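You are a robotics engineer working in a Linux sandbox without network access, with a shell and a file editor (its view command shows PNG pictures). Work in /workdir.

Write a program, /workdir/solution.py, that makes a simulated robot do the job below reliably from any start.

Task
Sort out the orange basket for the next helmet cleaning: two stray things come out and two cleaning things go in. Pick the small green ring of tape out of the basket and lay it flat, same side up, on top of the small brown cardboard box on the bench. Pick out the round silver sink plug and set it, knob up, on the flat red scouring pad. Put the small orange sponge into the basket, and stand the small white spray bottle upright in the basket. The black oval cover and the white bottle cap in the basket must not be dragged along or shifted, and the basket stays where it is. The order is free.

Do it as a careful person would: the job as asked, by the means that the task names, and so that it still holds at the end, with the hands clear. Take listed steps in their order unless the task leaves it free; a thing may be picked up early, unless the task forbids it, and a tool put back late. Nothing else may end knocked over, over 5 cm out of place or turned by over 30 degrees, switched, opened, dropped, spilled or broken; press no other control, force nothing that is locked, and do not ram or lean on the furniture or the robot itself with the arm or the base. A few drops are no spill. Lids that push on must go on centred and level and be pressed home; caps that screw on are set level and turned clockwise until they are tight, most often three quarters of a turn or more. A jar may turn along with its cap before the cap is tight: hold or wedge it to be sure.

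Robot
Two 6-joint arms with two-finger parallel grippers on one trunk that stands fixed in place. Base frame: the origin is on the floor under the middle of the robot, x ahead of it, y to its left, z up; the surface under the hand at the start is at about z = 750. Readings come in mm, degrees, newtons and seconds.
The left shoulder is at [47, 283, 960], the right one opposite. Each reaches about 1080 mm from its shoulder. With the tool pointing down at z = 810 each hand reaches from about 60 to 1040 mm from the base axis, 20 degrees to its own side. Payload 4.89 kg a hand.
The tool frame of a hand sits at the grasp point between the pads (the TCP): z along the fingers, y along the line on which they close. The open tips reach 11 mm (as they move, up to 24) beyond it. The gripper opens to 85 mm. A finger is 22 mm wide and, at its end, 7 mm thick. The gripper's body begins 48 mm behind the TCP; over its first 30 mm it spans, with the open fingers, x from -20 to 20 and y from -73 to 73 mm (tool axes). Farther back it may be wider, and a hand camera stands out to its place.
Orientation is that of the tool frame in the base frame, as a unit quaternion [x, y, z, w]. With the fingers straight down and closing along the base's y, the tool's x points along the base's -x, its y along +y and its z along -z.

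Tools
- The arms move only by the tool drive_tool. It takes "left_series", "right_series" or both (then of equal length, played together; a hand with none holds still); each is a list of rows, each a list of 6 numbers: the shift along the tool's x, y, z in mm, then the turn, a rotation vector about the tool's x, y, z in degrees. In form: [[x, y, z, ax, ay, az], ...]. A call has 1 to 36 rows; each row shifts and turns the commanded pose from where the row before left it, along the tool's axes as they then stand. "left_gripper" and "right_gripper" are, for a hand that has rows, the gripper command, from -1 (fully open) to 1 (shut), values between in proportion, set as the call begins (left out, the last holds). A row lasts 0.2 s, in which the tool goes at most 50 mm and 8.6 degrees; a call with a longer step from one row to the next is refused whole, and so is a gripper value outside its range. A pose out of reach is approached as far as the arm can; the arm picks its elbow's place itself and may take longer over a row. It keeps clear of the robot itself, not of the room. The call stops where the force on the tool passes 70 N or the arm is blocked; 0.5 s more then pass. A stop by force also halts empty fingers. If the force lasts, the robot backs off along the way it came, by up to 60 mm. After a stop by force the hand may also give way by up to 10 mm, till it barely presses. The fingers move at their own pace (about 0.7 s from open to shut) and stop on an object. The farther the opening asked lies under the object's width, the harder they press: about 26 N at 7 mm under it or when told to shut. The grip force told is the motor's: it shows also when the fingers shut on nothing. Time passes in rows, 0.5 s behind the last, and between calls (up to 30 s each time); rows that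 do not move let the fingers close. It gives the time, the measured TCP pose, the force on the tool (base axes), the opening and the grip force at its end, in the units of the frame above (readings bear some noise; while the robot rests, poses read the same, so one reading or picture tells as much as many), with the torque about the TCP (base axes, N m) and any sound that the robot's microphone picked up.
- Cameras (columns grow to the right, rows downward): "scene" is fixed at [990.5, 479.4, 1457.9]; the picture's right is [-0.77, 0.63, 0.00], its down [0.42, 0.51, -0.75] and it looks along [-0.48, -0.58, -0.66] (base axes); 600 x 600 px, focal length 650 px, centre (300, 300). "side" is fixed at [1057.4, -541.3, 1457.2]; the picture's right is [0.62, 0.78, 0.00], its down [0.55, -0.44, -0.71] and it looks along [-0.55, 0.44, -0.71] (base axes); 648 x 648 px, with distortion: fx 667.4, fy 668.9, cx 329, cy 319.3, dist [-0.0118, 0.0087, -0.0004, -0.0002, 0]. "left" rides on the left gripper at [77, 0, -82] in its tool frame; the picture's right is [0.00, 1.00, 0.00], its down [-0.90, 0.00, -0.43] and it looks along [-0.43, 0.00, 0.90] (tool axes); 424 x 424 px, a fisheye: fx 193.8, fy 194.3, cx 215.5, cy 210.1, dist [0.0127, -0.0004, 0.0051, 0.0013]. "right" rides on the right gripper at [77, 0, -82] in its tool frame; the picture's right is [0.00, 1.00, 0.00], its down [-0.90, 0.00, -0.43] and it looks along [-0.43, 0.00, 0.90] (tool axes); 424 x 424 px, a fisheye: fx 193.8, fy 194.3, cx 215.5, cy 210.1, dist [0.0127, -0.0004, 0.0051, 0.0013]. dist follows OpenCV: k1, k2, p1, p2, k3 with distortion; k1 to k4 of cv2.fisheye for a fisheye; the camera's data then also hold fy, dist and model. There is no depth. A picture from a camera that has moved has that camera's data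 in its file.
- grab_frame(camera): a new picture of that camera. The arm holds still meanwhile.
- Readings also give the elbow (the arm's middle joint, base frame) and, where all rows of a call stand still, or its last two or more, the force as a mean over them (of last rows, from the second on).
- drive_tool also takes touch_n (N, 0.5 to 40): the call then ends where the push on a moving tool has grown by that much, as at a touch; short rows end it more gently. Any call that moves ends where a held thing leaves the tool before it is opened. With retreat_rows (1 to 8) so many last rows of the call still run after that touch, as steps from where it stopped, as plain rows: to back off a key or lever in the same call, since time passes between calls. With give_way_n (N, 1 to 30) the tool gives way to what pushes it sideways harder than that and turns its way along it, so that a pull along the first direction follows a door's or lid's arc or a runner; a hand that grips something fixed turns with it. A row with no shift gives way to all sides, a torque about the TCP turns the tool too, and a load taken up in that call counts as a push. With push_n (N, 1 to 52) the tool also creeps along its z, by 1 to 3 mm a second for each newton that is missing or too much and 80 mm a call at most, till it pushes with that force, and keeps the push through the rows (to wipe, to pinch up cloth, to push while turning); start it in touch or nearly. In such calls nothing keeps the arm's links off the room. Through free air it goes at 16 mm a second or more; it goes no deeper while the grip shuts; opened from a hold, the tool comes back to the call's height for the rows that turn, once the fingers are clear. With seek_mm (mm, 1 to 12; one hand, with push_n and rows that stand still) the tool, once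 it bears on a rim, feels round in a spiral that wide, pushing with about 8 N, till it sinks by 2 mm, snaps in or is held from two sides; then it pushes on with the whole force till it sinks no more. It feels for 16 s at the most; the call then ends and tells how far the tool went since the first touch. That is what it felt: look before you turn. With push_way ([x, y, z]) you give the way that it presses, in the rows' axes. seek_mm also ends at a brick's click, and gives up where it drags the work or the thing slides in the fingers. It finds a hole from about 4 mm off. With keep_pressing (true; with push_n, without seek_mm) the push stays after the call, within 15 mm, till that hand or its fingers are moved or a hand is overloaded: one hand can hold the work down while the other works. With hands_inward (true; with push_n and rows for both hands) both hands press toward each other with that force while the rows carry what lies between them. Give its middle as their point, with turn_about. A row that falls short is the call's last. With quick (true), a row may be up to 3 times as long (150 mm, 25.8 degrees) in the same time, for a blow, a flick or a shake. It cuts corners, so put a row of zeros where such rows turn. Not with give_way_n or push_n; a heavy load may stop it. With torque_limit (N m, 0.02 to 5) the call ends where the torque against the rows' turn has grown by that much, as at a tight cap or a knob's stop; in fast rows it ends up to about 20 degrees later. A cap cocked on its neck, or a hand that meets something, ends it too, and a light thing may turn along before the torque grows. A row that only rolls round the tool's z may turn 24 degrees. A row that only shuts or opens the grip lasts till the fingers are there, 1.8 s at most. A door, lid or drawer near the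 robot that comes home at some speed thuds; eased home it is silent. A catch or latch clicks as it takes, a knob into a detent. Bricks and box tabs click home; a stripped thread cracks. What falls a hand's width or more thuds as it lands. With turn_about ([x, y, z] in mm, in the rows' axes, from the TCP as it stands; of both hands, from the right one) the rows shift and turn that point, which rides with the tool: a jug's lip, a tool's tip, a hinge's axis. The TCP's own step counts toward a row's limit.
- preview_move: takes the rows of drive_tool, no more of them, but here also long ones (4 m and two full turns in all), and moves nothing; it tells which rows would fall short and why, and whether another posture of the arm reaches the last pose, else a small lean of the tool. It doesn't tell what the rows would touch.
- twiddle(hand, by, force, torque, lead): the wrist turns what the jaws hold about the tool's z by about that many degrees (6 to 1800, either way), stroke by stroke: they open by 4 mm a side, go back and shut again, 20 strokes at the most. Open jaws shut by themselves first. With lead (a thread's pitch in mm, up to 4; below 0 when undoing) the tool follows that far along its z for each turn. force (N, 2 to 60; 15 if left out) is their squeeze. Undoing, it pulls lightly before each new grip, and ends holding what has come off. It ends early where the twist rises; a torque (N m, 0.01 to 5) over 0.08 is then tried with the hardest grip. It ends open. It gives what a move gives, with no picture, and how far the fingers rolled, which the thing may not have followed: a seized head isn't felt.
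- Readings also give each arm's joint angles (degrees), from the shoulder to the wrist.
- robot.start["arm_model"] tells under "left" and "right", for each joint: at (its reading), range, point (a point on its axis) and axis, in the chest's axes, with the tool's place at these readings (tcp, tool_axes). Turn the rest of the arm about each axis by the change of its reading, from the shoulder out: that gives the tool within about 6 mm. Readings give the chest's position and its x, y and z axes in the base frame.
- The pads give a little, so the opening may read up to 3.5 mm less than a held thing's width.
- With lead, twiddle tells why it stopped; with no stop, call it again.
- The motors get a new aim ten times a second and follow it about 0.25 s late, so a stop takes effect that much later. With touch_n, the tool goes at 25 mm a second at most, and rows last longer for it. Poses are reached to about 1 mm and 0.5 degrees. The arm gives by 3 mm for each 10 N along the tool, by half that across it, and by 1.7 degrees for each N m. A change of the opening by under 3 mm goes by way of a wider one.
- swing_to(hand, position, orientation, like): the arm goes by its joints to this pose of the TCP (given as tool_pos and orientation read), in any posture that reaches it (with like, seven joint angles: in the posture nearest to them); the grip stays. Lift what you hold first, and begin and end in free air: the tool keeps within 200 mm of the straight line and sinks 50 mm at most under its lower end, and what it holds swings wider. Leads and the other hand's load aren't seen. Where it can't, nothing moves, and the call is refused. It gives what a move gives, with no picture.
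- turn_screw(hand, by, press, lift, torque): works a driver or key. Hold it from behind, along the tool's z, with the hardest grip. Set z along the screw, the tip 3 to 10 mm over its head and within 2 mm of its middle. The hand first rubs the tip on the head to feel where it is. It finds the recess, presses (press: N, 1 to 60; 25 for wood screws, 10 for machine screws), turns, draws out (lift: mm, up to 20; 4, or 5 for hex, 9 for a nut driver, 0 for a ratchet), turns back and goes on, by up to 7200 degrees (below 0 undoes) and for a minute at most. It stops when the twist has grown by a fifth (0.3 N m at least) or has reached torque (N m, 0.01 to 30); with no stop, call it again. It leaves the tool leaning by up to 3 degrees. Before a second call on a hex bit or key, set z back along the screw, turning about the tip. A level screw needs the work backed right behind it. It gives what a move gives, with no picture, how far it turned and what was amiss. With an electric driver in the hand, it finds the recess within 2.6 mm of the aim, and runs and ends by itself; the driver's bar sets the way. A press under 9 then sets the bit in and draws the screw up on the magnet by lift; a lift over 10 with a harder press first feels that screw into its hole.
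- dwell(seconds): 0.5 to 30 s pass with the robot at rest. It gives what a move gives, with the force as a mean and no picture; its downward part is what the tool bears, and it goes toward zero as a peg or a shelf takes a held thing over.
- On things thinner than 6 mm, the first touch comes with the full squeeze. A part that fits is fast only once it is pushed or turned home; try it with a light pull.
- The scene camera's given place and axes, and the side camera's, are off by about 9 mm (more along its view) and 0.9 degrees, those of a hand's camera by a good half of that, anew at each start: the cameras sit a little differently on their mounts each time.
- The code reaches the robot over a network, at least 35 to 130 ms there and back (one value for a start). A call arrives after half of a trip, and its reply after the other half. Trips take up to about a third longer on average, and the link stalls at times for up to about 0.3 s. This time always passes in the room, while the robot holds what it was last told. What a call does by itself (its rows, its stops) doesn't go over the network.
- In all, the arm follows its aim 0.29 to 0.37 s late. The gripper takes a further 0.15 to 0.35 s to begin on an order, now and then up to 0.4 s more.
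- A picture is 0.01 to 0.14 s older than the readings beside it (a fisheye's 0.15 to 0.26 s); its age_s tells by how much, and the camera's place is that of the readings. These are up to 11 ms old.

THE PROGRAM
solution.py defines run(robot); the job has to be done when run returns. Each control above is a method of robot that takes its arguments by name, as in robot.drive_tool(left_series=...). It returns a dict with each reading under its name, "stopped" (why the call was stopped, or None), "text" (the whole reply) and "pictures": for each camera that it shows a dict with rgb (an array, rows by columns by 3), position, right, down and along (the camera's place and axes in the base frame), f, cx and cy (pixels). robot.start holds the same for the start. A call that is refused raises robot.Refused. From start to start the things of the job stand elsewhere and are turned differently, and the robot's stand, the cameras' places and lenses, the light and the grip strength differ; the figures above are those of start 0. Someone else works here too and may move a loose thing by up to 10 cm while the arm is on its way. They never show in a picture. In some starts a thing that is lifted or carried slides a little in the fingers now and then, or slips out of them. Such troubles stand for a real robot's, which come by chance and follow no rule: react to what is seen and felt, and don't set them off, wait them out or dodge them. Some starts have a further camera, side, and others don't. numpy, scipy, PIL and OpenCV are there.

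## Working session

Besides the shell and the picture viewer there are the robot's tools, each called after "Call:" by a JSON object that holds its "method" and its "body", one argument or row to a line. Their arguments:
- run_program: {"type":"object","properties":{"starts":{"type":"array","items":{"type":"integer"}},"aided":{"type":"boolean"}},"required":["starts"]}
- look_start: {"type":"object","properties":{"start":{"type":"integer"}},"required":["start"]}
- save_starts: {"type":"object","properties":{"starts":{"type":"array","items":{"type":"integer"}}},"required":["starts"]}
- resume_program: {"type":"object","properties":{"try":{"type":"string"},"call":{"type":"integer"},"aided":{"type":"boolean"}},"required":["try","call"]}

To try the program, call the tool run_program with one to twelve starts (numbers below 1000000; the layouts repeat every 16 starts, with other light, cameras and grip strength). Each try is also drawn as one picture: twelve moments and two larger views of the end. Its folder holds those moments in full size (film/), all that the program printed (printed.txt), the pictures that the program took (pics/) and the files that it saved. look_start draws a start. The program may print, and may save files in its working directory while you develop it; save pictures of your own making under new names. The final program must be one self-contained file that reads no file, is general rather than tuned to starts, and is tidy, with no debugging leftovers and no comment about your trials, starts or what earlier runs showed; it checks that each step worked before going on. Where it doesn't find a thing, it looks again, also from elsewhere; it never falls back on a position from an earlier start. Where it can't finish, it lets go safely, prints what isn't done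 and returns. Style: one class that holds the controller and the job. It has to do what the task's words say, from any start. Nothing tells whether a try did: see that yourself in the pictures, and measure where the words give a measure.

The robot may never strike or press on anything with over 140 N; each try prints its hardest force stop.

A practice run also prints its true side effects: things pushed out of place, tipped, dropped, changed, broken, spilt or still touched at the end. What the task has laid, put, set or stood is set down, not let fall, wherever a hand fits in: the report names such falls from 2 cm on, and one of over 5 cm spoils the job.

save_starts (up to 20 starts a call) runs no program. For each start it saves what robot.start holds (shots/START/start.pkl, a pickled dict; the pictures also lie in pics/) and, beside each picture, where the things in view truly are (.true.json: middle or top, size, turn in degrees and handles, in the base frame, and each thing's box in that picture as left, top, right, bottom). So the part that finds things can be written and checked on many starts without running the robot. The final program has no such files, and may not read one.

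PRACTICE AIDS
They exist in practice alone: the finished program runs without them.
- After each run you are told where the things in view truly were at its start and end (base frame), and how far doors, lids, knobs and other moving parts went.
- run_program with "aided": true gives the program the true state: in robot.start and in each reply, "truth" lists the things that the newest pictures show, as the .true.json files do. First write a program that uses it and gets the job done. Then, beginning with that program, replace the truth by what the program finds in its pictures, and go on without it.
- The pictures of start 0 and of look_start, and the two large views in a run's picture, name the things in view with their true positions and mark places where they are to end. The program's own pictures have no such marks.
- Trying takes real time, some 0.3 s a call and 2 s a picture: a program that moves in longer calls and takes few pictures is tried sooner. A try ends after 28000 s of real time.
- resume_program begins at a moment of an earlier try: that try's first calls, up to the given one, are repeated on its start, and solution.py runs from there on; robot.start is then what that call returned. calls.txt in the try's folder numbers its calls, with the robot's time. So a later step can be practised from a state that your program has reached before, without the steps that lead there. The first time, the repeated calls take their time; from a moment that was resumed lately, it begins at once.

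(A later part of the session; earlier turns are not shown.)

```bash
cd /workdir; cat dev/p_head.py dev/p_geom.py
```

```text
"""Sort out the orange basket: tape onto the box, plug onto the pad, sponge and bottle in.

Things are found with the hand cameras, by fitting their known shapes to the edges in the
pictures. Grips and paths are chosen for the room that they leave. Lengths are in mm and angles
in degrees, in the robot's base frame unless a name says otherwise.
"""
from types import SimpleNamespace as Record

import cv2
import numpy as np
from scipy.optimize import least_squares
from scipy.spatial.transform import Rotation

BENCH_Z = 750.0
BENCH_AREA = ((300.0, 960.0), (-660.0, 660.0))
UP = np.array([0.0, 0.0, 1.0])

# A thing is a stack of rounded blocks: half length, half width, corner radius, bottom, top
# and, where the block narrows downward, by how much.
SHAPES = {
    "basket": [(142.6, 100, 20, 122, 128), (149, 34, 12, 124, 127), (133, 91, 8, 0, 122, 14)],
    "tape": [(31, 31, 31, 0, 19)],
    "plug": [(33.5, 33.5, 33.5, 0, 3), (10, 10, 10, 3, 27)],
    "cap": [(14, 14, 14, 0, 18)],
    "cover": [(29, 20, 20, 0, 8), (41, 11, 11, 0, 8)],
    "box": [(42.5, 30, 1, 0, 40)],
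    "pad": [(74.3, 49.3, 3, 0, 9)],
    "sponge": [(23.4, 17.5, 7, 2, 23)],
    "bottle": [(18.5, 18.5, 18.5, 1, 100), (12.3, 12.3, 12.3, 100, 129), (7.3, 7.3, 7.3, 129, 152)],
}
BASKET_FLOOR = (117, 75, 4)      # inner half length, half width, height
BASKET_MOUTH = (130, 88, 130)
TAPE_HOLE_RADIUS = 19
HELMET_RADIUS = 130
HELMET_CENTRE_Z = BENCH_Z + 128
TARGETS = {"tape": "box", "plug": "pad", "sponge": "basket", "bottle": "basket"}
TUMBLERS = ("tape", "bottle")    # things whose tilt is measured, since they can come to rest aslant

# Hue range in degrees and saturation range of the coloured things.
COLOURS = {
    "basket": ((6, 31), (0.42, 1.2)),
    "sponge": ((18, 34), (0.62, 1.2)),
    "pad": ((-14, 7), (0.42, 1.2)),
    "box": ((27, 46), (0.22, 0.62)),
    "tape": ((75, 170), (0.18, 1.2)),
}

# Ways to hold a thing.
#   width, least  its width between the pads, and the least that the opening reads while it is held
#   play          how much wider the fingers open for it
#   height        of the grip point on the thing's axis
#   depth         how far the fingers may reach under that point
#   turns         of the hand about that axis
#   slants        of the hand against that axis, the best first
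#   cost          how much less this way is liked, in mm of room
ALL_ROUND = tuple(range(0, 360, 10))
STEEP = (0, -10, 10, -18, 18, -26, 26, -34, 34)
ASLANT = (-32, 32, -45, 45, -60, 60, -75, 75, -90, 90, -105, 105)
GRIPS = {
    "tape": [Record(width=62, least=56, play=14, height=10, depth=7.5, turns=ALL_ROUND, slants=STEEP, cost=0)],
    "plug": [Record(width=21, least=16, play=17, height=17, depth=10, turns=ALL_ROUND, slants=STEEP, cost=0)],
    "sponge": [Record(width=35, least=2, play=18, height=12, depth=9.5, turns=(0, 180), slants=STEEP, cost=0),
               Record(width=47, least=2, play=18, height=12, depth=9.5, turns=(90, 270), slants=STEEP, cost=1)],
    "bottle": [Record(width=37, least=32, play=22, height=72, depth=15.5, turns=ALL_ROUND, slants=ASLANT, cost=0),
               Record(width=25, least=20, play=22, height=119, depth=11, turns=ALL_ROUND, slants=STEEP, cost=5)],
}

SIDE = {"left": 1, "right": -1}
FULL_GAP = 85.2
EMPTY_GAP = 1.5
CAMERA_IN_TOOL = np.array([77.0, 0.0, -82.0])
WRIST_BACK, WRIST_LINK, WRIST_OFFSET = 242, 100, 134
ARM_REACH = (200, 800)           # from the shoulder to the end of the forearm
ROLL_LIMIT = 165
LEAN_LIMIT = 60
HIGH_Z = BENCH_Z + 380           # TCP height that clears everything on the bench
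LEAST_ROOM, AMPLE_ROOM = 3, 16
STAGES = (90, 35, 0)             # heights over its goal at which a sinking hand stops to look


class BasketSorter:
    """The controller of both arms and the job that they do."""

    def __init__(self, robot):
        self.robot = robot
        self.reading = robot.start
        self.troubles = (RuntimeError, robot.Refused)
        self.things = {}
        self.helmet = None
        self.bench = None
        self.held = None
        self.placed = set()
        self.active = None
        self.grey = {}
        self.mount = {hand: np.zeros(6) for hand in SIDE}
        self.attitude = {hand: self._read_attitude(hand, 0.0) for hand in SIDE}
        self.shoulder = {hand: np.add(robot.start["chest position"], robot.start["arm_model"][hand]["point"][0])
                         for hand in SIDE}

    # ------------------------------------------------------------------ geometry

    @staticmethod
    def _turn(axis, degrees):
        return Rotation.from_rotvec(np.radians(degrees) * np.asarray(axis, float)).as_matrix()

    @staticmethod
    def _ramp(value, zero, one):
        return np.clip((value - zero) / (one - zero), 0.0, 1.0)

    @classmethod
    def _thing(cls, name, foot, yaw=0.0, tilt=0.0):
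        return Record(name=name, pos=np.array(foot, float), rot=cls._turn(UP, yaw) @ cls._turn((0, 1, 0), tilt))

    @staticmethod
    def _heading(direction):
        return np.degrees(np.arctan2(direction[1], direction[0]))

    @staticmethod
    def _tilt(thing):
        return np.degrees(np.arccos(np.clip(thing.rot[2, 2], -1, 1)))

    @staticmethod
    def _middle(thing):
        return thing.pos + thing.rot[:, 2] * SHAPES[thing.name][-1][4] / 2

    @staticmethod
    def _outside(points, half_length, half_width, radius):
        """Signed distance in the plane from a rounded rectangle about the origin."""
        x = np.abs(points[..., 0]) - half_length + radius
        y = np.abs(points[..., 1]) - half_width + radius
        return np.hypot(np.maximum(x, 0), np.maximum(y, 0)) + np.minimum(np.maximum(x, y), 0) - radius

    @staticmethod
    def _corners(block):
        """Points on the lower and upper rim of a rounded block."""
        half_length, half_width, radius, bottom, top, taper = (*block, 0)[:6]
        angle = np.radians(np.arange(5, 360, 10))
        x = radius * np.cos(angle) + np.sign(np.cos(angle)) * (half_length - radius)
        y = radius * np.sin(angle) + np.sign(np.sin(angle)) * (half_width - radius)
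        return np.vstack([np.c_[x - inset * np.sign(x), y - inset * np.sign(y), np.full_like(x, z)]
                          for z, inset in ((bottom, taper), (top, 0))])

    @staticmethod
    def _polyline(corners, spacing):
        """Evenly spaced points along a chain of corners."""
        corners = np.asarray(corners, float)
        along = np.r_[0, np.cumsum(np.linalg.norm(np.diff(corners, axis=0), axis=1))]
        stops = np.linspace(0, along[-1], int(along[-1] / spacing) + 2)
        return np.column_stack([np.interp(stops, along, column) for column in corners.T])

    @staticmethod
    def _tip(gap):
        """How far the finger tips reach beyond the TCP at this opening."""
        return np.sqrt(57.0 ** 2 - (gap / 2 - 5.8) ** 2) - 32.7

    @classmethod
    def _finger_parts(cls, gap):
        """Convex parts of the fingers and the palm, as corner points in the tool frame."""
        tip, pad = cls._tip(gap), gap / 2
        profiles = [
            (11, [(pad, tip), (pad + 7, tip), (pad + 14, tip - 7), (pad + 14, tip - 37), (pad, tip - 37)]),
            (20, [(pad, tip - 37), (pad + 27, tip - 43), (63 + 0.11 * gap, -58 - 0.15 * gap),
                  (63 + 0.06 * gap, -68 - 0.27 * gap), (0, -95), (0, -48)]),
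        ]
        return [np.array([[(x, side * y, z) for y, z in profile] for x in (-half, half)])
                for half, profile in profiles for side in (-1, 1)]

    @classmethod
    def _hand_points(cls, gap):
        """Points on the surface of the fingers, the gripper's body and its cameras, in the tool frame."""
        faces = [face for part in cls._finger_parts(gap) for face in (*part, part.mean(axis=0))]
        faces += [[(x, y, z) for x, z in profile] for profile, half in (
            ([(-27, -82), (-54, -82), (-54, -121), (-27, -121)], 17),
            ([(38, -118), (65, -92), (88, -81), (99, -104), (76, -116)], 14)) for y in (-half, 0, half)]
        ring = np.radians(np.arange(0, 360, 20))
        body = [np.c_[40 * np.cos(ring), 40 * np.sin(ring), np.full(len(ring), z)] for z in range(-98, -200, -16)]
        return np.vstack([cls._polyline([*face, face[0]], 10) for face in faces] + body)

    @classmethod
    def _orientation(cls, yaw, lean):
        """Tool axes with the fingers down, leant about their closing line, then turned about the vertical."""
        return cls._turn(UP, yaw) @ np.diag([-1.0, 1.0, -1.0]) @ cls._turn((0, 1, 0), lean)

    def _distance(self, thing, points):
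        """Signed distance of points from a thing."""
        local = (points - thing.pos) @ thing.rot
        z = local[..., 2]
        if thing.name == "basket":
            length, width = (np.interp(z, (BASKET_FLOOR[2], BASKET_MOUTH[2] - 8), (BASKET_FLOOR[i], BASKET_MOUTH[i]))
                             for i in (0, 1))
            rim = np.minimum(*(self._outside(local, *block[:3]) for block in SHAPES["basket"][:2]))
            slabs = [(np.maximum(rim, -self._outside(local, length, width, 10)), z - BASKET_MOUTH[2])]
        else:
            slabs = [(self._outside(local, *block[:3]), np.maximum(z - block[4], block[3] - z))
                     for block in SHAPES[thing.name]]
        return np.min([np.hypot(np.maximum(across, 0), np.maximum(upward, 0))
                       + np.minimum(np.maximum(across, upward), 0) for across, upward in slabs], axis=0)

    def _clearance(self, points, ignore=()):
        """Distance of points from the nearest known obstacle."""
        room = np.full(points.shape[:-1], 100.0)
        for thing in self.things.values():
            if thing.name not in ignore:
                size = max(SHAPES[thing.name][0][0], SHAPES[thing.name][-1][4] / 2)
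                near = np.all(np.abs(points - self._middle(thing)) < size + 100, axis=-1)
                room[near] = np.minimum(room[near], self._distance(thing, points[near]))
        if self.helmet is not None:
            offset = points - self.helmet
            offset[..., 2] = np.maximum(offset[..., 2], 0)
            room = np.minimum(room, np.linalg.norm(offset, axis=-1) - HELMET_RADIUS)
        return room

    def _support(self, name, xy):
        """Height of whatever a thing of this name would rest on at these places."""
        height = np.full(np.shape(xy)[:-1], BENCH_Z)
        if name in ("basket", "pad", "box"):
            return height
        for base in ("pad", "box", "basket"):
            if base in self.things:
                block = SHAPES[base][0]
                top = BASKET_FLOOR[2] if base == "basket" else block[4]
                inside = self._outside(self._local(base, xy), *block[:3]) < 0
                height = np.where(inside, BENCH_Z + top, height)
        return height

    def _local(self, name, points):
        """Places in the plane, seen from a known thing's own axes."""
        thing = self.things[name]
        return (np.asarray(points)[..., :2] - thing.pos[:2]) @ thing.rot[:2, :2]
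```

```bash
cd /workdir; cat dev/p_see.py
```

```text
    # ------------------------------------------------------------------ pictures

    def _develop(self, hand, picture):
        """Prepare a hand camera's picture: colour balance, brightness and the usable area."""
        rgb = picture["rgb"].astype(np.float32) / 255
        view = Record(hand=hand, picture=picture, tints={},
                      axes=np.column_stack([picture[k] for k in ("right", "down", "along")]))
        tool = self._tool(hand)
        parts = [np.vstack([self._polyline([*face, face[0]], 10) for face in part])
                 for part in self._finger_parts(self._gap(hand))]
        if self.held and self.held.hand == hand:
            parts.append(self._load_points())
        own = np.zeros(rgb.shape[:2], np.uint8)
        for part in parts:
            pixels = self._project(view, tool.pos + part @ tool.rot.T)
            cv2.fillConvexPoly(own, cv2.convexHull(pixels.round().astype(np.int32)), 1)
        rows, columns = np.indices(own.shape)
        usable = np.hypot(columns - picture["cx"], rows - picture["cy"]) < 1.07 * picture["f"]
        usable &= cv2.dilate(own, np.ones((5, 5), np.uint8)) == 0
        view.usable = usable.astype(np.float32)
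        if hand not in self.grey:
            high, low = rgb.max(axis=2), rgb.min(axis=2)
            greys = rgb[usable & (high > 0.1) & (high < 0.92) & (high - low < 0.28 * high)]
            level = greys.mean(axis=1, keepdims=True)
            self.grey[hand] = np.median(greys / level, axis=0) * np.percentile(level, 35)
        view.rgb = cv2.GaussianBlur(rgb / self.grey[hand], (0, 0), 0.7).astype(np.float32)
        return view

    def _tint(self, view, name):
        """For each pixel, how well its colour suits the named thing (0 to 1)."""
        if name not in view.tints:
            hue, saturation, value = cv2.split(cv2.cvtColor(view.rgb, cv2.COLOR_RGB2HSV))
            hue = (hue + 60) % 360 - 60
            ramp = self._ramp
            if name in COLOURS:
                (hue0, hue1), (low, high) = COLOURS[name]
                tint = (ramp(hue, hue0 - 2, hue0 + 2) * ramp(hue, hue1 + 2, hue1 - 2) * ramp(value, 0.3, 0.6)
                        * ramp(saturation, low - 0.06, low + 0.06) * ramp(saturation, high + 0.06, high - 0.06))
            elif name == "cover":
                tint = ramp(saturation, 0.55, 0.35) * ramp(value, 1.8, 1.3)
            elif name == "cap":
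                tint = ramp(saturation, 0.4, 0.25) * ramp(value, 1.4, 2.4)
            elif name == "plug":
                tint = (ramp(saturation, 0.72, 0.4) * (0.6 * ramp(value, 0.5, 0.9) + 0.4 * ramp(value, 1.1, 1.9))
                        * (1 - self._tint(view, "tape")))
            else:
                tint = ramp(saturation, 0.55, 0.35) * ramp(np.log(value + 1e-3), -0.1, 0.9)
            view.tints[name] = tint.astype(np.float32)
        return view.tints[name]

    def _camera(self, view):
        """Place and axes of a view's camera, corrected for how it sits on its mount."""
        error = self.mount[view.hand]
        return view.picture["position"] + view.axes @ error[:3], view.axes @ self._turn(error[3:], 1.0)

    def _project(self, view, points):
        picture = view.picture
        place, axes = self._camera(view)
        ray = (points - place) @ axes
        off_axis = np.hypot(ray[..., 0], ray[..., 1]) + 1e-9
        angle = np.arctan2(off_axis, ray[..., 2])
        bend = np.polyval([*picture["dist"][::-1], 1.0], np.minimum(angle, 1.3) ** 2)
        scale = (angle * bend / off_axis)[..., None] * [picture["f"], picture["fy"]]
        return ray[..., :2] * scale + [picture["cx"], picture["cy"]]

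    @staticmethod
    def _sample(image, pixels):
        """Image values at a two-dimensional array of pixel places."""
        return cv2.remap(image, pixels.astype(np.float32), None, cv2.INTER_LINEAR)

    def _behind_basket(self, view, points):
        """Which points a wall of the basket hides from this view."""
        if "basket" not in self.things:
            return np.zeros(points.shape[:-1], bool)
        place = self._camera(view)[0]
        rim = SHAPES["basket"][0][:3]
        share = np.clip((BENCH_Z + BASKET_MOUTH[2] - points[..., 2:]) / (place[2] - points[..., 2:]), 0, 1)
        start = self._local("basket", points)
        end = self._local("basket", points + share * (place - points))
        through_wall = self._outside(end, *BASKET_MOUTH[:2], 10) > 0
        past_rim = np.min([self._outside(start + part * (end - start), *rim) for part in (0.33, 0.66, 1)], axis=0) < 0
        return np.where(self._outside(start, *BASKET_MOUTH[:2], 10) < 0, through_wall, past_rim) & (share[..., 0] > 0)

    def _hidden(self, view, points, name):
        """Which points of the named thing lie behind another known thing."""
        sight = self._camera(view)[0] - points
        sight /= np.linalg.norm(sight, axis=1, keepdims=True)
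        rays = points[:, None] + np.arange(6.0, 200, 5)[:, None] * sight[:, None]
        hidden = np.zeros(len(points), bool)
        for other in self.things.values():
            if other.name == "basket" != name:
                hidden |= self._behind_basket(view, points)
            elif other.name != name and other.name in TARGETS:
                hidden |= self._distance(other, rays).min(axis=1) < 1.5
        return hidden

    # ------------------------------------------------------------------ finding things

    def _scan(self, name, sections, views, area, count):
        """The likeliest places and headings at which the views show these cross-sections (outline, height)."""
        first = sections[0][0]
        cell = 6.0 if name == "basket" else 3.0
        margin = first[0] + 15
        xs, ys = (np.arange(low - margin, high + margin, cell) for low, high in area)
        grid = np.stack(np.meshgrid(xs, ys, indexing="ij"), axis=-1)
        floor = self._support(name, grid)
        yaws = [0] if first[0] == first[1] else range(0, 180, 12)
        span = np.arange(-int(margin / cell) - 6, int(margin / cell) + 7) * cell
        stencil = np.stack(np.meshgrid(span, span, indexing="ij"), axis=-1)
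        depth = {"basket": 14, "tape": first[1] - TAPE_HOLE_RADIUS}.get(name, np.inf)
        scores = np.zeros((len(yaws), *floor.shape), np.float32)
        for outline, height in sections:
            points = np.dstack([grid, floor + height])
            seen, tint = np.zeros((2, *floor.shape), np.float32)
            for view in views:
                pixels = self._project(view, points)
                weight = self._sample(view.usable, pixels)
                if name != "basket":
                    weight[self._behind_basket(view, points)] = 0
                weight *= (400 / np.linalg.norm(points - view.picture["position"], axis=-1)) ** 2
                seen += weight
                tint += weight * self._sample(self._tint(view, name), pixels)
            known = (seen > 0.02).astype(np.float32)
            tint = known * tint / np.maximum(seen, 0.02)
            for score, yaw in zip(scores, yaws):
                distance = self._outside(stencil @ self._turn(UP, yaw)[:2, :2], *outline[:3])
                for sign, band in ((1, (distance < 0) & (distance > -depth)), (-1, (distance > 2) & (distance < 14))):
                    kernel = (band / band.sum()).astype(np.float32)
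                    cover = np.maximum(cv2.filter2D(known, -1, kernel), 0.5)
                    score += sign * cv2.filter2D(tint, -1, kernel) / cover / len(sections)
        best = scores.max(axis=0)
        for axis, (low, high) in enumerate(area):
            best[(grid[..., axis] < low) | (grid[..., axis] > high)] = 0
        found = []
        while len(found) < count and best.max() > 0.12:
            at = np.unravel_index(best.argmax(), best.shape)
            found.append((np.array([*grid[at], floor[at]]), yaws[scores[(slice(None), *at)].argmax()]))
            best[np.linalg.norm(grid - grid[at], axis=-1) < 30] = 0
        return found

    def _candidates(self, name, views, area):
        """Rough poses of a thing, the likeliest first: upright, then fallen over."""
        blocks = SHAPES[name]
        sections = [(blocks[0], blocks[0][4])]
        if name == "bottle":
            sections = [(blocks[0], 35), (blocks[0], 90), (blocks[1], 120), (blocks[2], 148)]
        for place, yaw in self._scan(name, sections, views, area, 4):
            yield self._thing(name, place, yaw)
        if name == "bottle":
            radius, half = blocks[0][0], 55
            for place, yaw in self._scan(name, [((half, radius, 8), 22)], views, area, 2):
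                for tilt in (90, -90, 55, -55):
                    thing = self._thing(name, place + radius * abs(np.sin(np.radians(tilt))) * UP, yaw, tilt)
                    thing.pos[:2] -= half * thing.rot[:2, 2]
                    yield thing

    def _outline(self, thing, view):
        """Points on a thing's silhouette (in its own axes) and the outward normals in the picture."""
        eye = (self._camera(view)[0] - thing.pos) @ thing.rot
        blocks = [self._corners(block) for block in SHAPES[thing.name]]
        ahead = np.vstack(blocks).mean(axis=0) - eye
        facing = Rotation.align_vectors([ahead], [UP])[0].as_matrix()

        def flatten(points):
            ray = (points - eye) @ facing
            return (1000 * ray[:, :2] / ray[:, 2:]).astype(np.float32)

        loops = [block[cv2.convexHull(flatten(block), returnPoints=False)[:, 0]] for block in blocks]
        spacing = max(2.5, SHAPES[thing.name][0][0] / 18)
        points, normals = [], []
        for loop in loops:
            line = self._polyline(np.vstack([loop, loop[:1]]), spacing)[:-1]
            pixels = self._project(view, thing.pos + line @ thing.rot.T)
            normal = (np.roll(pixels, -1, axis=0) - np.roll(pixels, 1, axis=0)) @ [[0, -1], [1, 0]]
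            normal *= np.sign(np.sum(normal * (pixels - pixels.mean(axis=0))))
            free = np.ones(len(line), bool)
            for other in loops:
                if other is not loop:
                    polygon = flatten(other)
                    free &= [cv2.pointPolygonTest(polygon, tuple(map(float, p)), False) < 0 for p in flatten(line)]
            points.append(line[free])
            normals.append(normal[free] / (np.linalg.norm(normal[free], axis=1, keepdims=True) + 1e-9))
        return np.vstack(points), np.vstack(normals)

    def _edges(self, thing, view, reach):
        """Match the silhouette to edges of the thing's colour within so many pixels (more, if it is close)."""
        points, normals = self._outline(thing, view)
        world = thing.pos + points @ thing.rot.T
        pixels = self._project(view, world)
        zoom = max(1.0, 220 / np.linalg.norm(self._middle(thing) - view.picture["position"]))
        offsets = np.arange(-reach, reach + 0.1, 0.25)

        def profile(image, outward):
            return self._sample(image, pixels[:, None] + zoom * (offsets + outward)[:, None] * normals[:, None])

        visible = profile(view.usable, 0)[:, np.abs(offsets) <= 3].min(axis=1) > 0.99
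        visible &= ~self._hidden(view, world, thing.name)
        tint = self._tint(view, thing.name)
        step = np.minimum(profile(tint, -1.25), profile(tint, -3)) - profile(tint, 1.25)
        # The plug mirrors its surroundings, so its brightness edges do not mark its outline.
        slope = step if thing.name == "plug" else np.linalg.norm(profile(view.rgb, -1) - profile(view.rgb, 1), axis=2)
        rough = (step * np.exp(-0.3 * (offsets / reach) ** 2)).argmax(axis=1)
        slope = slope * (np.abs(offsets - offsets[rough, None]) <= 1.5)
        weight = np.maximum(slope - 0.75 * slope.max(axis=1, keepdims=True), 0) + 1e-9
        shift = weight @ offsets / weight.sum(axis=1)
        good = visible & (step[np.arange(len(step)), rough] > 0.2)
        pixels = pixels + zoom * shift[:, None] * normals
        return Record(thing=thing, view=view, points=points[good], normals=normals[good], pixels=pixels[good],
                      close=np.sum(np.abs(shift[good]) < 1.6), visible=visible.sum(), total=len(points))

    def _fit(self, things, views, reaches=(7, 4, 2.5), mount_of=None, tumble=False):
        """Slide and turn things on their supports until their silhouettes lie on the edges.

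        With tumble they may also tilt and rise. With mount_of, the way that this hand's camera
        sits on its mount is solved for as well.
        """
        freedoms = np.eye(6) if tumble else np.eye(6)[[0, 1, 5]]
        for reach in reaches:
            matches = [self._edges(thing, view, reach) for thing in things for view in views]
            before = [(thing.pos, thing.rot) for thing in things]

            def misfit(change):
                for thing, (pos, rot), step in zip(things, before, change[6:].reshape(len(things), -1) @ freedoms):
                    thing.pos, thing.rot = pos + step[:3], self._turn(step[3:], 1.0) @ rot
                if mount_of:
                    self.mount[mount_of] = change[:6].copy()
                errors = [np.sum((self._project(m.view, m.thing.pos + m.points @ m.thing.rot.T) - m.pixels)
                                 * m.normals, axis=1) for m in matches]
                return np.concatenate([*errors, change[:6] * [0.1, 0.1, 0.1, 1, 1, 1], 0.05 * change[6:]])

            start = np.r_[self.mount[mount_of] if mount_of else np.zeros(6), np.zeros(len(freedoms) * len(things))]
            misfit(least_squares(misfit, start, loss="cauchy", f_scale=reach / 4, max_nfev=15).x)

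    def _agreement(self, thing, views):
        """Share of the visible silhouette that lies on an edge; little counts for less."""
        matches = [self._edges(thing, view, 2.5) for view in views]
        visible = sum(match.visible for match in matches)
        return sum(match.close for match in matches) / max(visible, 0.5 * matches[0].total)

    def _detect(self, name, views, near=None, radius=130, least=0.5):
        """Find a thing in these views, near a place or anywhere on the bench; None if it is not there."""
        area = BENCH_AREA if near is None else [(c - radius, c + radius) for c in near[:2]]
        rated = []
        for thing in self._candidates(name, views, area):
            self._fit([thing], views)
            agreement = self._agreement(thing, views)
            if agreement > 0.85:
                return thing
            rated.append((agreement, thing))
        if name in TUMBLERS:
            for _, resting in sorted(rated, key=lambda entry: -entry[0])[:4]:
                thing = Record(**vars(resting))
                self._fit([thing], views, (10, 7, 4, 2.5), tumble=True)
                rise = thing.pos[2] - self._support(name, thing.pos[:2])
                if -5 < rise < 50 and self._tilt(thing) < 110:
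                    rated.append((self._agreement(thing, views) - 0.15, thing))
        agreement, thing = max(rated, key=lambda entry: entry[0], default=(0, None))
        return thing if agreement > least else None

    def _detect_helmet(self, views):
        """Middle of the dark helmet's shell: the ball that is darker inside its outline than outside."""
        grid = np.stack(np.meshgrid(*(np.arange(low, high, 8.0) for low, high in BENCH_AREA)), axis=-1).reshape(-1, 2)
        centres = np.c_[grid, np.full(len(grid), HELMET_CENTRE_Z)][:, None]
        angle = np.radians(np.arange(0, 360, 7.5))[:, None]
        total, count = np.zeros((2, len(grid)))
        for view in views:
            sight = self._camera(view)[0] - centres
            distance = np.linalg.norm(sight, axis=-1, keepdims=True)
            sight /= distance
            across = np.cross(sight, [1.0, 0.0, 0.0])
            across /= np.linalg.norm(across, axis=-1, keepdims=True)
            rise = np.minimum(HELMET_RADIUS / distance, 0.95)
            outward = rise * sight + np.sqrt(1 - rise ** 2) * (across * np.cos(angle)
                                                               + np.cross(sight, across) * np.sin(angle))
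            rings = [self._project(view, centres + outward * (HELMET_RADIUS + step)) for step in (-22, -10, 10, 22)]
            levels = [self._sample(np.log(view.rgb.max(axis=2) + 0.05), ring) for ring in rings]
            inner, outer = np.mean(levels[:2], axis=0), np.mean(levels[2:], axis=0)
            seen = self._sample(view.usable, rings[0]) * self._sample(view.usable, rings[-1]) * (outward[..., 2] > -0.3)
            seen *= ~self._behind_basket(view, centres + outward * HELMET_RADIUS)
            total += np.sum(seen * np.clip(outer - inner, -0.4, 0.4 * (inner < 0.15)), axis=1)
            count += seen.sum(axis=1)
        score = total / (count + 20)
        return centres[score.argmax(), 0] if score.max() > 0.08 else None
```

```bash
cd /workdir; cat dev/p_move.py
```

```text
    # ------------------------------------------------------------------ moving

    def _tool(self, hand):
        return Record(pos=np.array(self.reading[f"{hand}_tool_pos"], float),
                      rot=Rotation.from_quat(self.reading[f"{hand}_orientation"]).as_matrix())

    def _gap(self, hand):
        return self.reading[f"{hand}_finger_gap"]

    def _read_attitude(self, hand, rough_yaw):
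        """Yaw and lean of the tool, keeping count of whole turns."""
        rot = self._tool(hand).rot
        yaw = self._heading(rot[:, 1]) - 90
        return rough_yaw + (yaw - rough_yaw + 180) % 360 - 180, np.degrees(np.arcsin(rot[2, 0]))

    def _load_points(self):
        """Points on the held thing in the tool frame, also where it would be after sliding a little."""
        corners = np.vstack([self._corners(block)[::2] for block in SHAPES[self.held.name]])
        return self.held.pos + np.vstack([corners, corners - 12 * UP]) @ self.held.rot.T

    def _body_points(self, hand):
        points = self._hand_points(self._gap(hand))
        return np.vstack([points, self._load_points()]) if self.held else points

    def _drive(self, hand, rows, **options):
        """One call of the arm; tells whether it was cut short, and raises if a held thing is lost."""
        self.reading = self.robot.drive_tool(**{f"{hand}_series": np.asarray(rows, float).tolist()}, **options)
        held = self.held
        if held and self._gap(hand) < EMPTY_GAP:
            self.held = None
            below = (self._tool(hand).pos + self._tool(hand).rot @ held.pos)[:2]
            self.things[held.name] = self._thing(held.name, [*below, self._support(held.name, below)])
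            raise RuntimeError(f"the {held.name} slipped out of the fingers")
        if held and held.name == "bottle" and self._gap(hand) < held.least:
            # It has slid on to its neck and now hangs lower.
            held.pos, held.least = held.pos - 40 * held.rot[:, 2], 0
        return bool(self.reading["stopped"])

    def _set_gap(self, hand, gap):
        self._drive(hand, np.zeros((6, 6)), **{f"{hand}_gripper": float(np.clip(1 - 2 * gap / FULL_GAP, -1, 1))})

    def _follow(self, hand, way, step, touch=None):
        """Go through poses (x, y, z, yaw, lean) at up to step mm a row. With touch (N), tell if it met something."""
        way = np.vstack([[*self._tool(hand).pos, *self.attitude[hand]], way])
        legs = np.diff(way, axis=0)
        rows = np.maximum(np.linalg.norm(legs[:, :3], axis=1) / step, np.linalg.norm(legs[:, 3:], axis=1) / 7.5)
        rows = np.r_[0, np.cumsum(rows + 1e-6)]
        shares = np.linspace(0, 1, int(rows[-1] * (1 if touch else np.pi / 2)) + 2)[1:]
        if not touch:
            shares = (1 - np.cos(np.pi * shares)) / 2
        poses = np.column_stack([np.interp(shares * rows[-1], rows, column) for column in way.T])
        for batch in np.array_split(poses, -(-len(poses) // 35)):
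            tool, series = self._tool(hand), []
            for pose in batch:
                ahead = Record(pos=pose[:3], rot=self._orientation(*pose[3:]))
                series.append([*(ahead.pos - tool.pos) @ tool.rot,
                               *Rotation.from_matrix(tool.rot.T @ ahead.rot).as_rotvec(degrees=True)])
                tool = ahead
            try:
                stopped = self._drive(hand, [*series, np.zeros(6)], **({"touch_n": touch} if touch else {}))
            finally:
                self.attitude[hand] = self._read_attitude(hand, batch[:, 3].mean())
            if stopped and touch:
                return True
            if stopped:
                raise RuntimeError(f"the {hand} arm was stopped ({self.reading['stopped']})")
            miss = np.linalg.norm(self._tool(hand).pos - batch[-1, :3])
            if miss > 15 or np.abs(self.attitude[hand] - batch[-1, 3:]).max() > 4:
                raise RuntimeError(f"the {hand} arm fell short of its goal")
        self.attitude[hand] = tuple(way[-1, 3:])
        return False

    def _move(self, hand, pos, step=30.0, touch=None):
        """Go straight to a place without turning the hand."""
        return self._follow(hand, [*pos, *self.attitude[hand]], step, touch)

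    def _rise(self, hand, z, step=30.0):
        pos = self._tool(hand).pos
        if pos[2] < z - 3:
            self._move(hand, [pos[0], pos[1], z], step)

    def _arm(self, hand, pos, rot):
        """For TCP poses: the arm's heading, whether it reaches them, and points along its wrist and forearm."""
        shoulder, side = self.shoulder[hand], SIDE[hand]
        wrist = pos - WRIST_BACK * rot[..., 2]
        x, y = np.moveaxis((wrist - shoulder)[..., :2], -1, 0)
        heading = np.arctan2(y, x) + side * np.arcsin(np.minimum(WRIST_OFFSET / np.hypot(x, y), 1))
        across = np.stack([-np.sin(heading), np.cos(heading), np.zeros_like(heading)], axis=-1)
        link = np.cross(rot[..., 2], across)
        link /= np.linalg.norm(link, axis=-1, keepdims=True)
        knuckle = wrist - WRIST_LINK * link
        forearm = knuckle + side * WRIST_OFFSET * across
        stretch = np.linalg.norm(forearm - shoulder, axis=-1)
        reached = (stretch > ARM_REACH[0]) & (stretch < ARM_REACH[1])
        reached &= -np.sum(link * rot[..., 0], axis=-1) > np.cos(np.radians(ROLL_LIMIT))
        joints = [wrist, knuckle, (knuckle + forearm) / 2]
        joints += [forearm + share * (shoulder - forearm) for share in (0, 0.15, 0.3)]
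        return Record(heading=np.degrees(heading), reached=reached, joints=np.stack(joints, axis=-2))

    def _room(self, hand, pos, rot, points, ignore=()):
        """For TCP poses: the least clearance of these tool points and of the arm behind them."""
        world = pos[:, None] + points @ np.swapaxes(rot, 1, 2)
        joints = self._arm(hand, pos, rot).joints
        body = world[:, points[:, 2] < -70]
        return np.min([self._clearance(world, ignore).min(axis=1), body[..., 2].min(axis=1) - BENCH_Z,
                       self._clearance(joints, ignore).min(axis=1) - 60,
                       joints[..., 2].min(axis=1) - BENCH_Z - 60], axis=0)

    def _cruise(self, hand, pos, attitude):
        """Go to a pose or straight over it: up first, then across as low as is safe along the way."""
        if self.active not in (hand, None):
            self._park()
        self.active = hand
        tool, points = self._tool(hand), self._body_points(hand)
        way = np.linspace([*tool.pos, *self.attitude[hand]], [*pos, *attitude], 36)
        rots = np.array([self._orientation(*pose[3:]) for pose in way])
        way[:, 2] = BENCH_Z + (60 if self.held else 170) - (rots[:, 2] @ points.T).min(axis=1)
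        tight = np.ones(len(way), bool)
        while tight.any():
            tight[tight] = self._room(hand, way[tight, :3], rots[tight], points) < 25
            way[tight, 2] += 15
        way[[0, -1], 2] = np.maximum(way[[0, -1], 2], [tool.pos[2], pos[2]])
        along = np.linspace(0, np.linalg.norm((way[-1] - way[0]) * [1, 1, 0, 1, 1]), len(way))
        way[:, 2] = np.max(way[:, 2] - np.maximum(np.abs(along - along[:, None]) - 25, 0), axis=1)
        self._rise(hand, way[0, 2])
        self._follow(hand, way[1:], 35 if self.held else 45)

    def _park(self):
        """Take the working hand back to its own side, high over the bench."""
        hand = self.active
        self._cruise(hand, [340.0, self.shoulder[hand][1] + SIDE[hand] * 120, HIGH_Z], (0.0, 0.0))
        self.active = None

    # ------------------------------------------------------------------ looking

    def _look(self, hand):
        return self._develop(hand, self.robot.grab_frame(camera=hand)["pictures"][hand])

    def _look_from(self, hand, xy, height, roll=0.0):
        """A picture with the camera so high over a place on the bench, or as near to that as is safe."""
        eye = np.array([xy[0], xy[1], BENCH_Z + height])
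        inward = np.append(self.shoulder[hand][:2] - eye[:2], 0)
        inward /= np.linalg.norm(inward)
        yaw = float(self._arm(hand, eye, self._orientation(0, 0)).heading) + roll
        rot = self._orientation(yaw, 0)
        shifts = np.array([back * inward + up * UP for back in range(0, 400, 20) for up in range(0, 200, 25)])
        places = eye - rot @ CAMERA_IN_TOOL + shifts[np.argsort(np.linalg.norm(shifts, axis=1))]
        points = self._body_points(hand)
        for place in places[self._arm(hand, places + 30 * UP, rot).reached]:
            if self._room(hand, place[None], rot[None], points)[0] > 30:
                self._cruise(hand, place, (yaw, 0.0))
                if self._tool(hand).pos[2] > place[2] + 10:
                    self._move(hand, place)
                return self._look(hand)
        raise RuntimeError(f"the {hand} hand has no place to look from")

    @staticmethod
    def _lookouts(hand):
        """Places from which one hand's camera sees its half of the bench."""
        return [(x, SIDE[hand] * y) for x, y in ((600, 320), (450, 120), (720, 80), (450, 480))]

    def _survey(self):
        """Find the basket and the helmet, calibrate both hand cameras, and note where all else stands."""
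        for hand in SIDE:
            self._rise(hand, HIGH_Z)
        views = []
        for hand in SIDE:
            x, y = self._lookouts(hand)[0]
            self._follow(hand, [x + CAMERA_IN_TOOL[0], y, HIGH_Z, 0.0, 0.0], 45)
            views.append(self._look(hand))
        self.active = "right"
        self._find_basket(views)
        self.helmet = self._detect_helmet(views[:1])
        if self.helmet is not None:
            closer = self._look_from("left", self.helmet[:2] - [HELMET_RADIUS + 60, 0], 460)
            self.helmet = self._detect_helmet([views[0], closer])
        for hand in SIDE:
            self._calibrate(hand)
        for name in ("box", "pad", "sponge", "bottle"):
            thing = self._detect(name, views)
            if thing:
                self.things[name] = thing
        self.bench = cv2.convexHull(np.array([thing.pos[:2] for thing in self.things.values()], np.float32))

    def _find_basket(self, views):
        lookouts = [(hand, xy) for hand in SIDE for xy in self._lookouts(hand)[1:]]
        while not (basket := next(self._candidates("basket", views, BENCH_AREA), None)):
            if not lookouts:
                raise RuntimeError("the basket was not found")
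            views = [self._look_from(*lookouts.pop(0), 460)]
        self.things["basket"] = basket

    def _calibrate(self, hand):
        """Solve for the camera's seat on its mount from views of the basket with the hand turned three ways."""
        for _ in range(3):
            centre = self.things["basket"].pos
            views = [self._look_from(hand, centre, 370, roll) for roll in (-115, 0, 115)]
            self._find_basket(views[-1:])
            marks = [self.things["basket"]]
            marks += filter(None, (self._detect(name, views[-1:], marks[0].pos) for name in ("tape", "cap")))
            self._fit(marks, views, (12, 7, 4, 2.5, 2.5), mount_of=hand)
            if all(self._agreement(mark, [view]) > 0.7 for mark in marks for view in views):
                marks += filter(None, (self._detect(name, views, marks[0].pos) for name in ("plug", "cover")))
                self.things.update((mark.name, mark) for mark in marks)
                return
            self.mount[hand] = np.zeros(6)
        raise RuntimeError(f"the {hand} camera could not be calibrated")

    def _refresh(self, view, needed=None):
        """Hold what is known against a new view; tell whether anything has moved or the needed thing is gone."""
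        eye, changed = view.picture["position"], False
        for name, known in self.things.items():
            if np.linalg.norm((known.pos - eye)[:2]) > 300 or name == "basket" and eye[2] < BENCH_Z + 230:
                continue
            match = self._edges(known, view, 2.5)
            if match.visible < 0.3 * match.total or match.close > 0.5 * match.visible:
                continue
            found = self._detect(name, [view], self._middle(known), least=0.5 if name == needed else 0.75)
            if found and np.linalg.norm(self._middle(found) - self._middle(known)) > 5:
                self.things[name], changed = found, True
            changed |= name == needed and not found
        return changed

    def _examine(self, hand, name, near):
        """Measure a thing from straight above and, where its tilt is in doubt, from aside as well."""
        height = 400 if name == "bottle" else 370 if name == "basket" else 280
        views = [self._look_from(hand, near, height)]
        thing = self._detect(name, views, near, 160)
        if thing and np.linalg.norm(self._middle(thing)[:2] - near[:2]) > 40:
            views = [self._look_from(hand, self._middle(thing), height)]
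            thing = self._detect(name, views, self._middle(thing), 60)
        if thing and (name == "bottle" or self._tilt(thing) > 1):
            aside = self.things["basket"].pos - self._middle(thing)
            aside[2] = 0
            views.append(self._look_from(hand, self._middle(thing) + 110 * aside / np.linalg.norm(aside), height))
            thing = self._detect(name, views, self._middle(thing), 60, least=0.6)
        if thing:
            self.things[name] = thing
        self._refresh(views[0])
        return thing

    def _locate(self, hand, name):
        """Find a thing: where it last was, then from beside that place, then all over the bench."""
        hands = [hand] if self.held else sorted(SIDE, key=lambda other: other != hand)
        lookouts = [(each, xy, 460) for each in hands for xy in self._lookouts(each)]
        if name in self.things:
            last = self._middle(self.things[name])
            if self._examine(hand, name, last):
                return
            lookouts = [(hand, last[:2] + shift, 370) for shift in ((-70, 60), (30, -90))] + lookouts
        for each, xy, height in lookouts:
            thing = self._detect(name, [self._look_from(each, xy, height)])
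            if thing and self._examine(each, name, self._middle(thing)):
                return
        raise RuntimeError(f"the {name} was not found")
```

```bash
cd /workdir; cat dev/p_job.py; cat dev/wrap.py
```

```text
    # ------------------------------------------------------------------ planning

    def _poses(self, hand, point, yaws, lean, offset, points, ignore):
        """The hand poses with enough room that bring a point of the tool frame (offset) to a place."""
        rots = np.array([self._orientation(yaw, lean) for yaw in yaws])
        places = point - rots @ offset
        arm = self._arm(hand, places, rots)
        yaws = arm.heading + (yaws - arm.heading + 180) % 360 - 180
        room = self._room(hand, places, rots, points, (*ignore, "pad"))
        usable = (room > LEAST_ROOM) & arm.reached & self._arm(hand, places + 130 * UP, rots).reached
        outward = np.maximum(-rots[:, 0, 2], 0)
        merit = np.minimum(room, AMPLE_ROOM) - 0.012 * np.abs(yaws - self.attitude[hand][0]) - 4 * outward
        return [Record(pos=places[i], attitude=(yaws[i], lean), merit=merit[i]) for i in np.flatnonzero(usable)]

    @staticmethod
    def _best(options):
        return max(filter(None, options), key=lambda option: option.merit, default=None)

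    def _spots(self, name, where):
        """Places on the box, on the pad, in the basket or on the bench, each with the room that a thing has there."""
        if where in ("box", "pad"):
            return [(self.things[where].pos + SHAPES[where][0][4] * UP, AMPLE_ROOM)]
        if where == "basket":
            grid = [(x, y, BASKET_FLOOR[2]) for x in range(-100, 101, 5) for y in range(-55, 56, 5)]
            places = self.things[where].pos + grid @ self.things[where].rot.T
        else:
            xs, ys = (np.arange(low, high, 15) for low, high in BENCH_AREA)
            places = np.array([(x, y, BENCH_Z) for x in xs for y in ys
                               if cv2.pointPolygonTest(self.bench, (x, y), False) >= 0]).reshape(-1, 3)
        half_length, half_width, radius = SHAPES[name][0][:3]
        room = self._clearance(places + 5 * UP, (name,)) - np.hypot(half_length - radius, half_width - radius) - radius
        spots = []
        while len(spots) < 6 and room.max(initial=0) > LEAST_ROOM:
            best = room.argmax()
            spots.append((places[best], room[best]))
            room[np.linalg.norm(places - places[best], axis=1) < (25 if where == "basket" else 60)] = 0
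        return spots

    def _plan_set_down(self, hold, where):
        """The best pose in which a thing that is held like this rests on its target or on the bench.

        If the hand cannot lean far enough to stand it up, it is laid where a better grip has room.
        """
        hand, name, grip = hold.hand, hold.name, hold.grip
        points = self._hand_points(grip.width + grip.play)
        yaws = self._heading(self.things["basket" if where == "bench" else where].rot[:, 0]) + np.arange(0, 360, 15)
        options = []
        for spot, room in self._spots(name, where):
            if abs(hold.slant) <= LEAN_LIMIT:
                poses = self._poses(hand, spot, yaws, hold.slant, hold.pos, points, (name,))
            elif where == "bench":
                side, axis = np.sign(hold.slant), hold.rot[:, 2]
                point, offset = spot + SHAPES[name][0][0] * UP, hold.pos + grip.height * axis
                lying = np.vstack([points] + [hold.pos + self._corners(block) @ hold.rot.T for block in SHAPES[name]])
                regrips = self._poses(hand, point, yaws, -45 * side, offset, points, (name,))
                roomy = np.array([pose.attitude[0] for pose in regrips if pose.merit > AMPLE_ROOM / 2])
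                poses = self._poses(hand, point, roomy, hold.slant - 90 * side, offset, lying, (name,)) if len(roomy) else []
            else:
                poses = []
            for pose in poses:
                pose.merit += min(room - AMPLE_ROOM, 0) + 0.04 * min(room, 60)
                pose.where = where
            options += poses
        return self._best(options)

    def _hold(self, hand, name, grip, slant, lean):
        """How a thing sits in the fingers when it is gripped at this slant, with the hand at this lean."""
        rot = self._orientation(0, slant).T
        inset = min(11, (grip.depth - 11 * abs(np.sin(np.radians(lean)))) / np.cos(np.radians(lean)))
        point = (self._tip(grip.width) - inset) * UP
        return Record(hand=hand, name=name, grip=grip, slant=slant, least=grip.least,
                      pos=point - grip.height * rot[:, 2], rot=rot)

    def _plan_grip(self, hand, name):
        """The grip that leaves the most room both where the thing is and where it is to go next."""
        thing, best = self.things[name], None
        tilt = self._tilt(thing)
        ways = [(grip.cost + 0.15 * (abs(slant) - abs(grip.slants[0])), grip, slant)
                for grip in GRIPS[name] for slant in grip.slants]
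        for cost, grip, slant in sorted(ways, key=lambda way: way[0]):
            if best and best.merit > AMPLE_ROOM - cost:
                break
            if tilt < 6:
                attitudes = [(self._heading(thing.rot[:, 0]) + np.array(grip.turns), slant)]
            else:
                towards = np.array([self._heading(thing.rot[:, 2])])
                attitudes = [(towards, slant + tilt), (towards + 180, slant - tilt)]
            for yaws, lean in attitudes:
                if abs(lean) > LEAN_LIMIT:
                    continue
                hold = self._hold(hand, name, grip, slant, lean)
                points = self._hand_points(grip.width + grip.play)
                pose = self._best(self._poses(hand, thing.pos, yaws, lean, hold.pos, points, (name,)))
                if not pose or best and pose.merit - cost < best.merit:
                    continue
                end = self._plan_set_down(hold, TARGETS[name])
                if not end and tilt >= 6:
                    end = self._plan_set_down(hold, "bench")
                if end:
                    pose.merit = min(pose.merit, end.merit + 2) - cost - 3 * (end.where == "bench")
                    pose.hold = hold
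                    best = self._best([best, pose])
        return best

    def _choose_hand(self, name):
        """The hand on the side where the work is, unless the other has a clearly better grip."""
        known = [self.things[each] for each in (name, TARGETS[name]) if each in self.things]
        near, far = sorted(SIDE, key=lambda hand: -SIDE[hand] * sum(thing.pos[1] for thing in known))
        if len(known) < 2:
            return near
        plan = self._plan_grip(near, name)
        if plan and plan.merit > AMPLE_ROOM / 2:
            return near
        other = self._plan_grip(far, name)
        return far if other and (not plan or other.merit > plan.merit + 3) else near

    # ------------------------------------------------------------------ picking and placing

    def _sink(self, hand, goal, needed, last):
        """Sink in stages to last mm over a goal, looking at each; False if a picture shows a change."""
        height = self._tool(hand).pos[2] - goal.pos[2]
        for stage in (stage for stage in STAGES if stage == last or last < stage < height - 25):
            if self._refresh(self._look(hand), needed):
                return False
            met = self._move(hand, goal.pos + stage * UP, 10 if stage else 4, touch=5)
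            if met and self._tool(hand).pos[2] > goal.pos[2] + 8:
                raise RuntimeError(f"the {hand} hand met something on its way down")
            if met:
                self._move(hand, self._tool(hand).pos + 2.5 * UP)
        return not self._refresh(self._look(hand), needed)

    def _approach(self, hand, plan, needed, last):
        """Bring the hand to last mm over a planned pose, planning anew whenever something has moved."""
        for _ in range(5):
            goal = plan()
            if not goal:
                raise RuntimeError(f"there is no room for the {hand} hand")
            self._cruise(hand, goal.pos + STAGES[1] * UP, goal.attitude)
            if not self.held:
                self._set_gap(hand, goal.hold.grip.width + goal.hold.grip.play)
            over = np.array([*goal.pos[:2], self._tool(hand).pos[2]])
            if np.linalg.norm(self._tool(hand).pos - over) > 2.5:
                self._move(hand, over)
            expected = self.things.get(needed)
            if self._sink(hand, goal, needed, last):
                return goal
            if expected:
                self._locate(hand, needed)
                # A thing that has not moved after all was only hard to make out from so close.
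                if np.linalg.norm(self._middle(self.things[needed]) - self._middle(expected)) < 3:
                    needed = None
        raise RuntimeError("things keep moving")

    def _pick(self, hand, name):
        goal = self._approach(hand, lambda: self._plan_grip(hand, name), name, 0)
        hold = goal.hold
        self.placed.discard(name)
        self._set_gap(hand, 0)
        if not hold.least < self._gap(hand) < hold.grip.width + 4:
            self._set_gap(hand, hold.grip.width + hold.grip.play)
            raise RuntimeError(f"the fingers did not close on the {name}")
        tool, thing = self._tool(hand), self.things.pop(name)
        hold.pos, hold.rot = (thing.pos - tool.pos) @ tool.rot * [1, 0, 1], tool.rot.T @ thing.rot
        self.held = hold
        self._rise(hand, tool.pos[2] + 25, 8)

    def _set_down(self):
        """Set the held thing on its target or, where that has no room for this grip, on the bench."""
        hold = self.held
        where = TARGETS[hold.name] if self._plan_set_down(hold, TARGETS[hold.name]) else "bench"
        goal = self._approach(hold.hand, lambda: self._plan_set_down(hold, where), where, STAGES[1])
        self._release(goal.pos - 25 * UP)
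        if where != "bench":
            self.placed.add(hold.name)

    def _release(self, lowest):
        """Lower the held thing until it rests, no farther than to this place; then let go and back off."""
        hold, hand = self.held, self.held.hand
        if not self._move(hand, lowest, 2, touch=3):
            raise RuntimeError(f"the {hold.name} found nothing to rest on")
        tool = self._tool(hand)
        self.things[hold.name] = Record(name=hold.name, pos=tool.pos + tool.rot @ hold.pos, rot=tool.rot @ hold.rot)
        self.held = None
        self._set_gap(hand, hold.grip.width + hold.grip.play)
        self._rise(hand, tool.pos[2] + 30, 8)

    def _let_go(self):
        """Put a held thing down on a free part of the bench or, failing that, on what is under it."""
        for free_place in (True, False):
            try:
                if self.held and free_place:
                    hold = self.held
                    goal = self._approach(hold.hand, lambda: self._plan_set_down(hold, "bench"), None, STAGES[1])
                    self._release(goal.pos - 25 * UP)
                elif self.held:
                    self._release([*self._tool(self.held.hand).pos[:2], BENCH_Z])
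            except self.troubles as trouble:
                print(f"Trouble in letting go: {trouble}.")

    # ------------------------------------------------------------------ the job

    def _in_place(self, name):
        """Whether a thing, as last seen, rests upright where the job wants it."""
        if name not in self.things or TARGETS[name] not in self.things or self._tilt(self.things[name]) > 6:
            return False
        offset = self._local(TARGETS[name], self.things[name].pos)
        if TARGETS[name] == "basket":
            return self._outside(offset, *BASKET_FLOOR[:2], 10) < 0
        return np.linalg.norm(offset) < (7 if name == "tape" else 15)

    def _transfer(self, name, attempts):
        """Bring one thing to its place; tell whether a picture has shown it there after it was set down."""
        for attempt in range(attempts + 1):
            try:
                if TARGETS[name] not in self.things:
                    self._locate(self._choose_hand(name), TARGETS[name])
                self._locate(self._choose_hand(name), name)
                if name in self.placed and self._in_place(name):
                    return True
                if attempt < attempts:
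                    self._pick(self._choose_hand(name), name)
                    self._set_down()
            except self.troubles as trouble:
                print(f"Trouble with the {name}: {trouble}.")
                self._let_go()
                if self.held:
                    raise
        return False

    def run(self):
        done = {}
        try:
            self._survey()
            order = list(TARGETS)
            for name in order:
                self._transfer(name, 6)
            for name in reversed(order):
                done[name] = self._transfer(name, 3)
        except self.troubles as trouble:
            print(f"Giving up: {trouble}.")
        try:
            if self.active:
                self._park()
        except self.troubles as trouble:
            print(f"The hand could not be parked: {trouble}.")
        for name, target in TARGETS.items():
            if not done.get(name):
                print(f"Not done: the {name} was not seen in its place ({target}).")


def run(robot):
    BasketSorter(robot).run()


# ---- development wrapper
import pickle as _pk, time as _time, traceback as _tb, copy as _cp
_NM={'insulating tape':'tape','plug':'plug','yellow oil bottle cap':'cap','spare pivot cover':'cover','pivot kit box':'box','scouring pad':'pad','orange applicator sponge':'sponge','small white spray bottle':'bottle','orange basket':'basket'}
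_MID={'tape':9.5,'plug':13.5,'sponge':12,'bottle':66}
class Dev(BasketSorter):
    def __init__(s, robot):
        s.f=open('dev.txt','w'); s.views=[]; s.truth={}; s.n=0; s.now={}; s.raw=robot
        g=robot.grab_frame
        class R:
            start=robot.start; Refused=robot.Refused
            def drive_tool(_,**k):
                s.n+=1; r=robot.drive_tool(**k); h='left' if 'left_series' in k else 'right'
                s.log('  drive',h[0],len(k[h+'_series']),{a:round(b,2) for a,b in k.items() if 'series' not in a},r[h+'_tool_pos'],'gap',r[h+'_finger_gap'],r[h+'_grip_force'],'F',r[h+'_contact_force'],(r['stopped'] or '')[:70],*[l for l in r['text'].split('\n') if 'sound' in l or 'heard' in l])
                return r
            def grab_frame(_,**k):
                s.n+=1; r=g(**k); s.now={_NM[t['name']]:t for t in r.get('truth',[]) if t['name'] in _NM}
                for n,t in s.now.items():
                    o=s.truth.get(n)
                    if s.held and s.held.name==n:
                        T=s._tool(s.held.hand); d=t['centre']-T.pos-T.rot@(s.held.pos+s.held.rot[:,2]*_MID.get(n,5))
                        if np.linalg.norm(d)>3 or (t.get('tilt') or 0)>2: s.log('TRUTH slid',n,np.round(d,1),'tilt',t.get('tilt'))
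                        s.truth.pop(n,None); continue
                    if o and np.linalg.norm(np.subtract(o['centre'],t['centre']))>1.8: s.log('TRUTH moved',n,o['centre'],'->',t['centre'],'tilt',t.get('tilt'))
                    s.truth[n]=t
                return r
        super().__init__(R())
    def log(s,*a): print(s.n,s.reading['clock'] if hasattr(s,'reading') else 0,*a,file=s.f,flush=True)
    def err(s,t):
        if t is None: return None
        return (np.round(t.pos,1).tolist(),round(s._heading(t.rot[:,0])),'tilt',round(s._tilt(t)),'err',np.round((t.pos+t.rot[:,2]*_MID.get(t.name,0))[:2]-s.truth[t.name]['centre'][:2],1).tolist() if t.name in s.truth else '')
    def _look(s,hand):
        v=super()._look(hand)
        s.views.append(dict(n=s.n,hand=hand,picture=v.picture,tool=s._tool(hand),gap=s._gap(hand),truth=s.now,things=_cp.deepcopy(s.things),held=_cp.deepcopy(s.held),mount=_cp.deepcopy(s.mount),grey=_cp.deepcopy(s.grey),helmet=s.helmet))
        s.log('look',len(s.views)-1,hand,np.round(v.picture['position'])); return v
    def _detect(s,name,views,*a,**k):
        t=super()._detect(name,views,*a,**k); s.log('detect',name,s.err(t),t and round(s._agreement(t,views),2)); return t
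    def _refresh(s,v,needed=None):
        r=super()._refresh(v,needed)
        if r: s.log('CHANGED',needed)
        return r
    def _detect_helmet(s,v):
        h=super()._detect_helmet(v); s.log('helmet',h); return h
    def _calibrate(s,h): super()._calibrate(h); s.log('mount',h,np.round(s.mount[h],1))
    def _approach(s,hand,plan,*a):
        def p():
            t0=_time.process_time(); g=plan()
            s.log('PLAN',hand,a[0],g and (np.round(g.pos,1).tolist(),np.round(g.attitude).tolist(),round(float(g.merit),1),getattr(g,'where',None) or (g.hold.grip.width,g.hold.slant)),round(_time.process_time()-t0,1)); return g
        return super()._approach(hand,p,*a)
    def _let_go(s): s.log('TROUBLE',repr(__import__('sys').exc_info()[1])); super()._let_go()
    def _transfer(s,*a):
        s.log('TRANSFER',a); r=super()._transfer(*a); s.log('DONE',a,r); return r
def run(robot):
    d=(globals().get('Test') or Dev)(robot)
    try: d.run()
    except Exception: print(_tb.format_exc()[-900:])
    _pk.dump(d.views,open('views.pkl','wb'))
```

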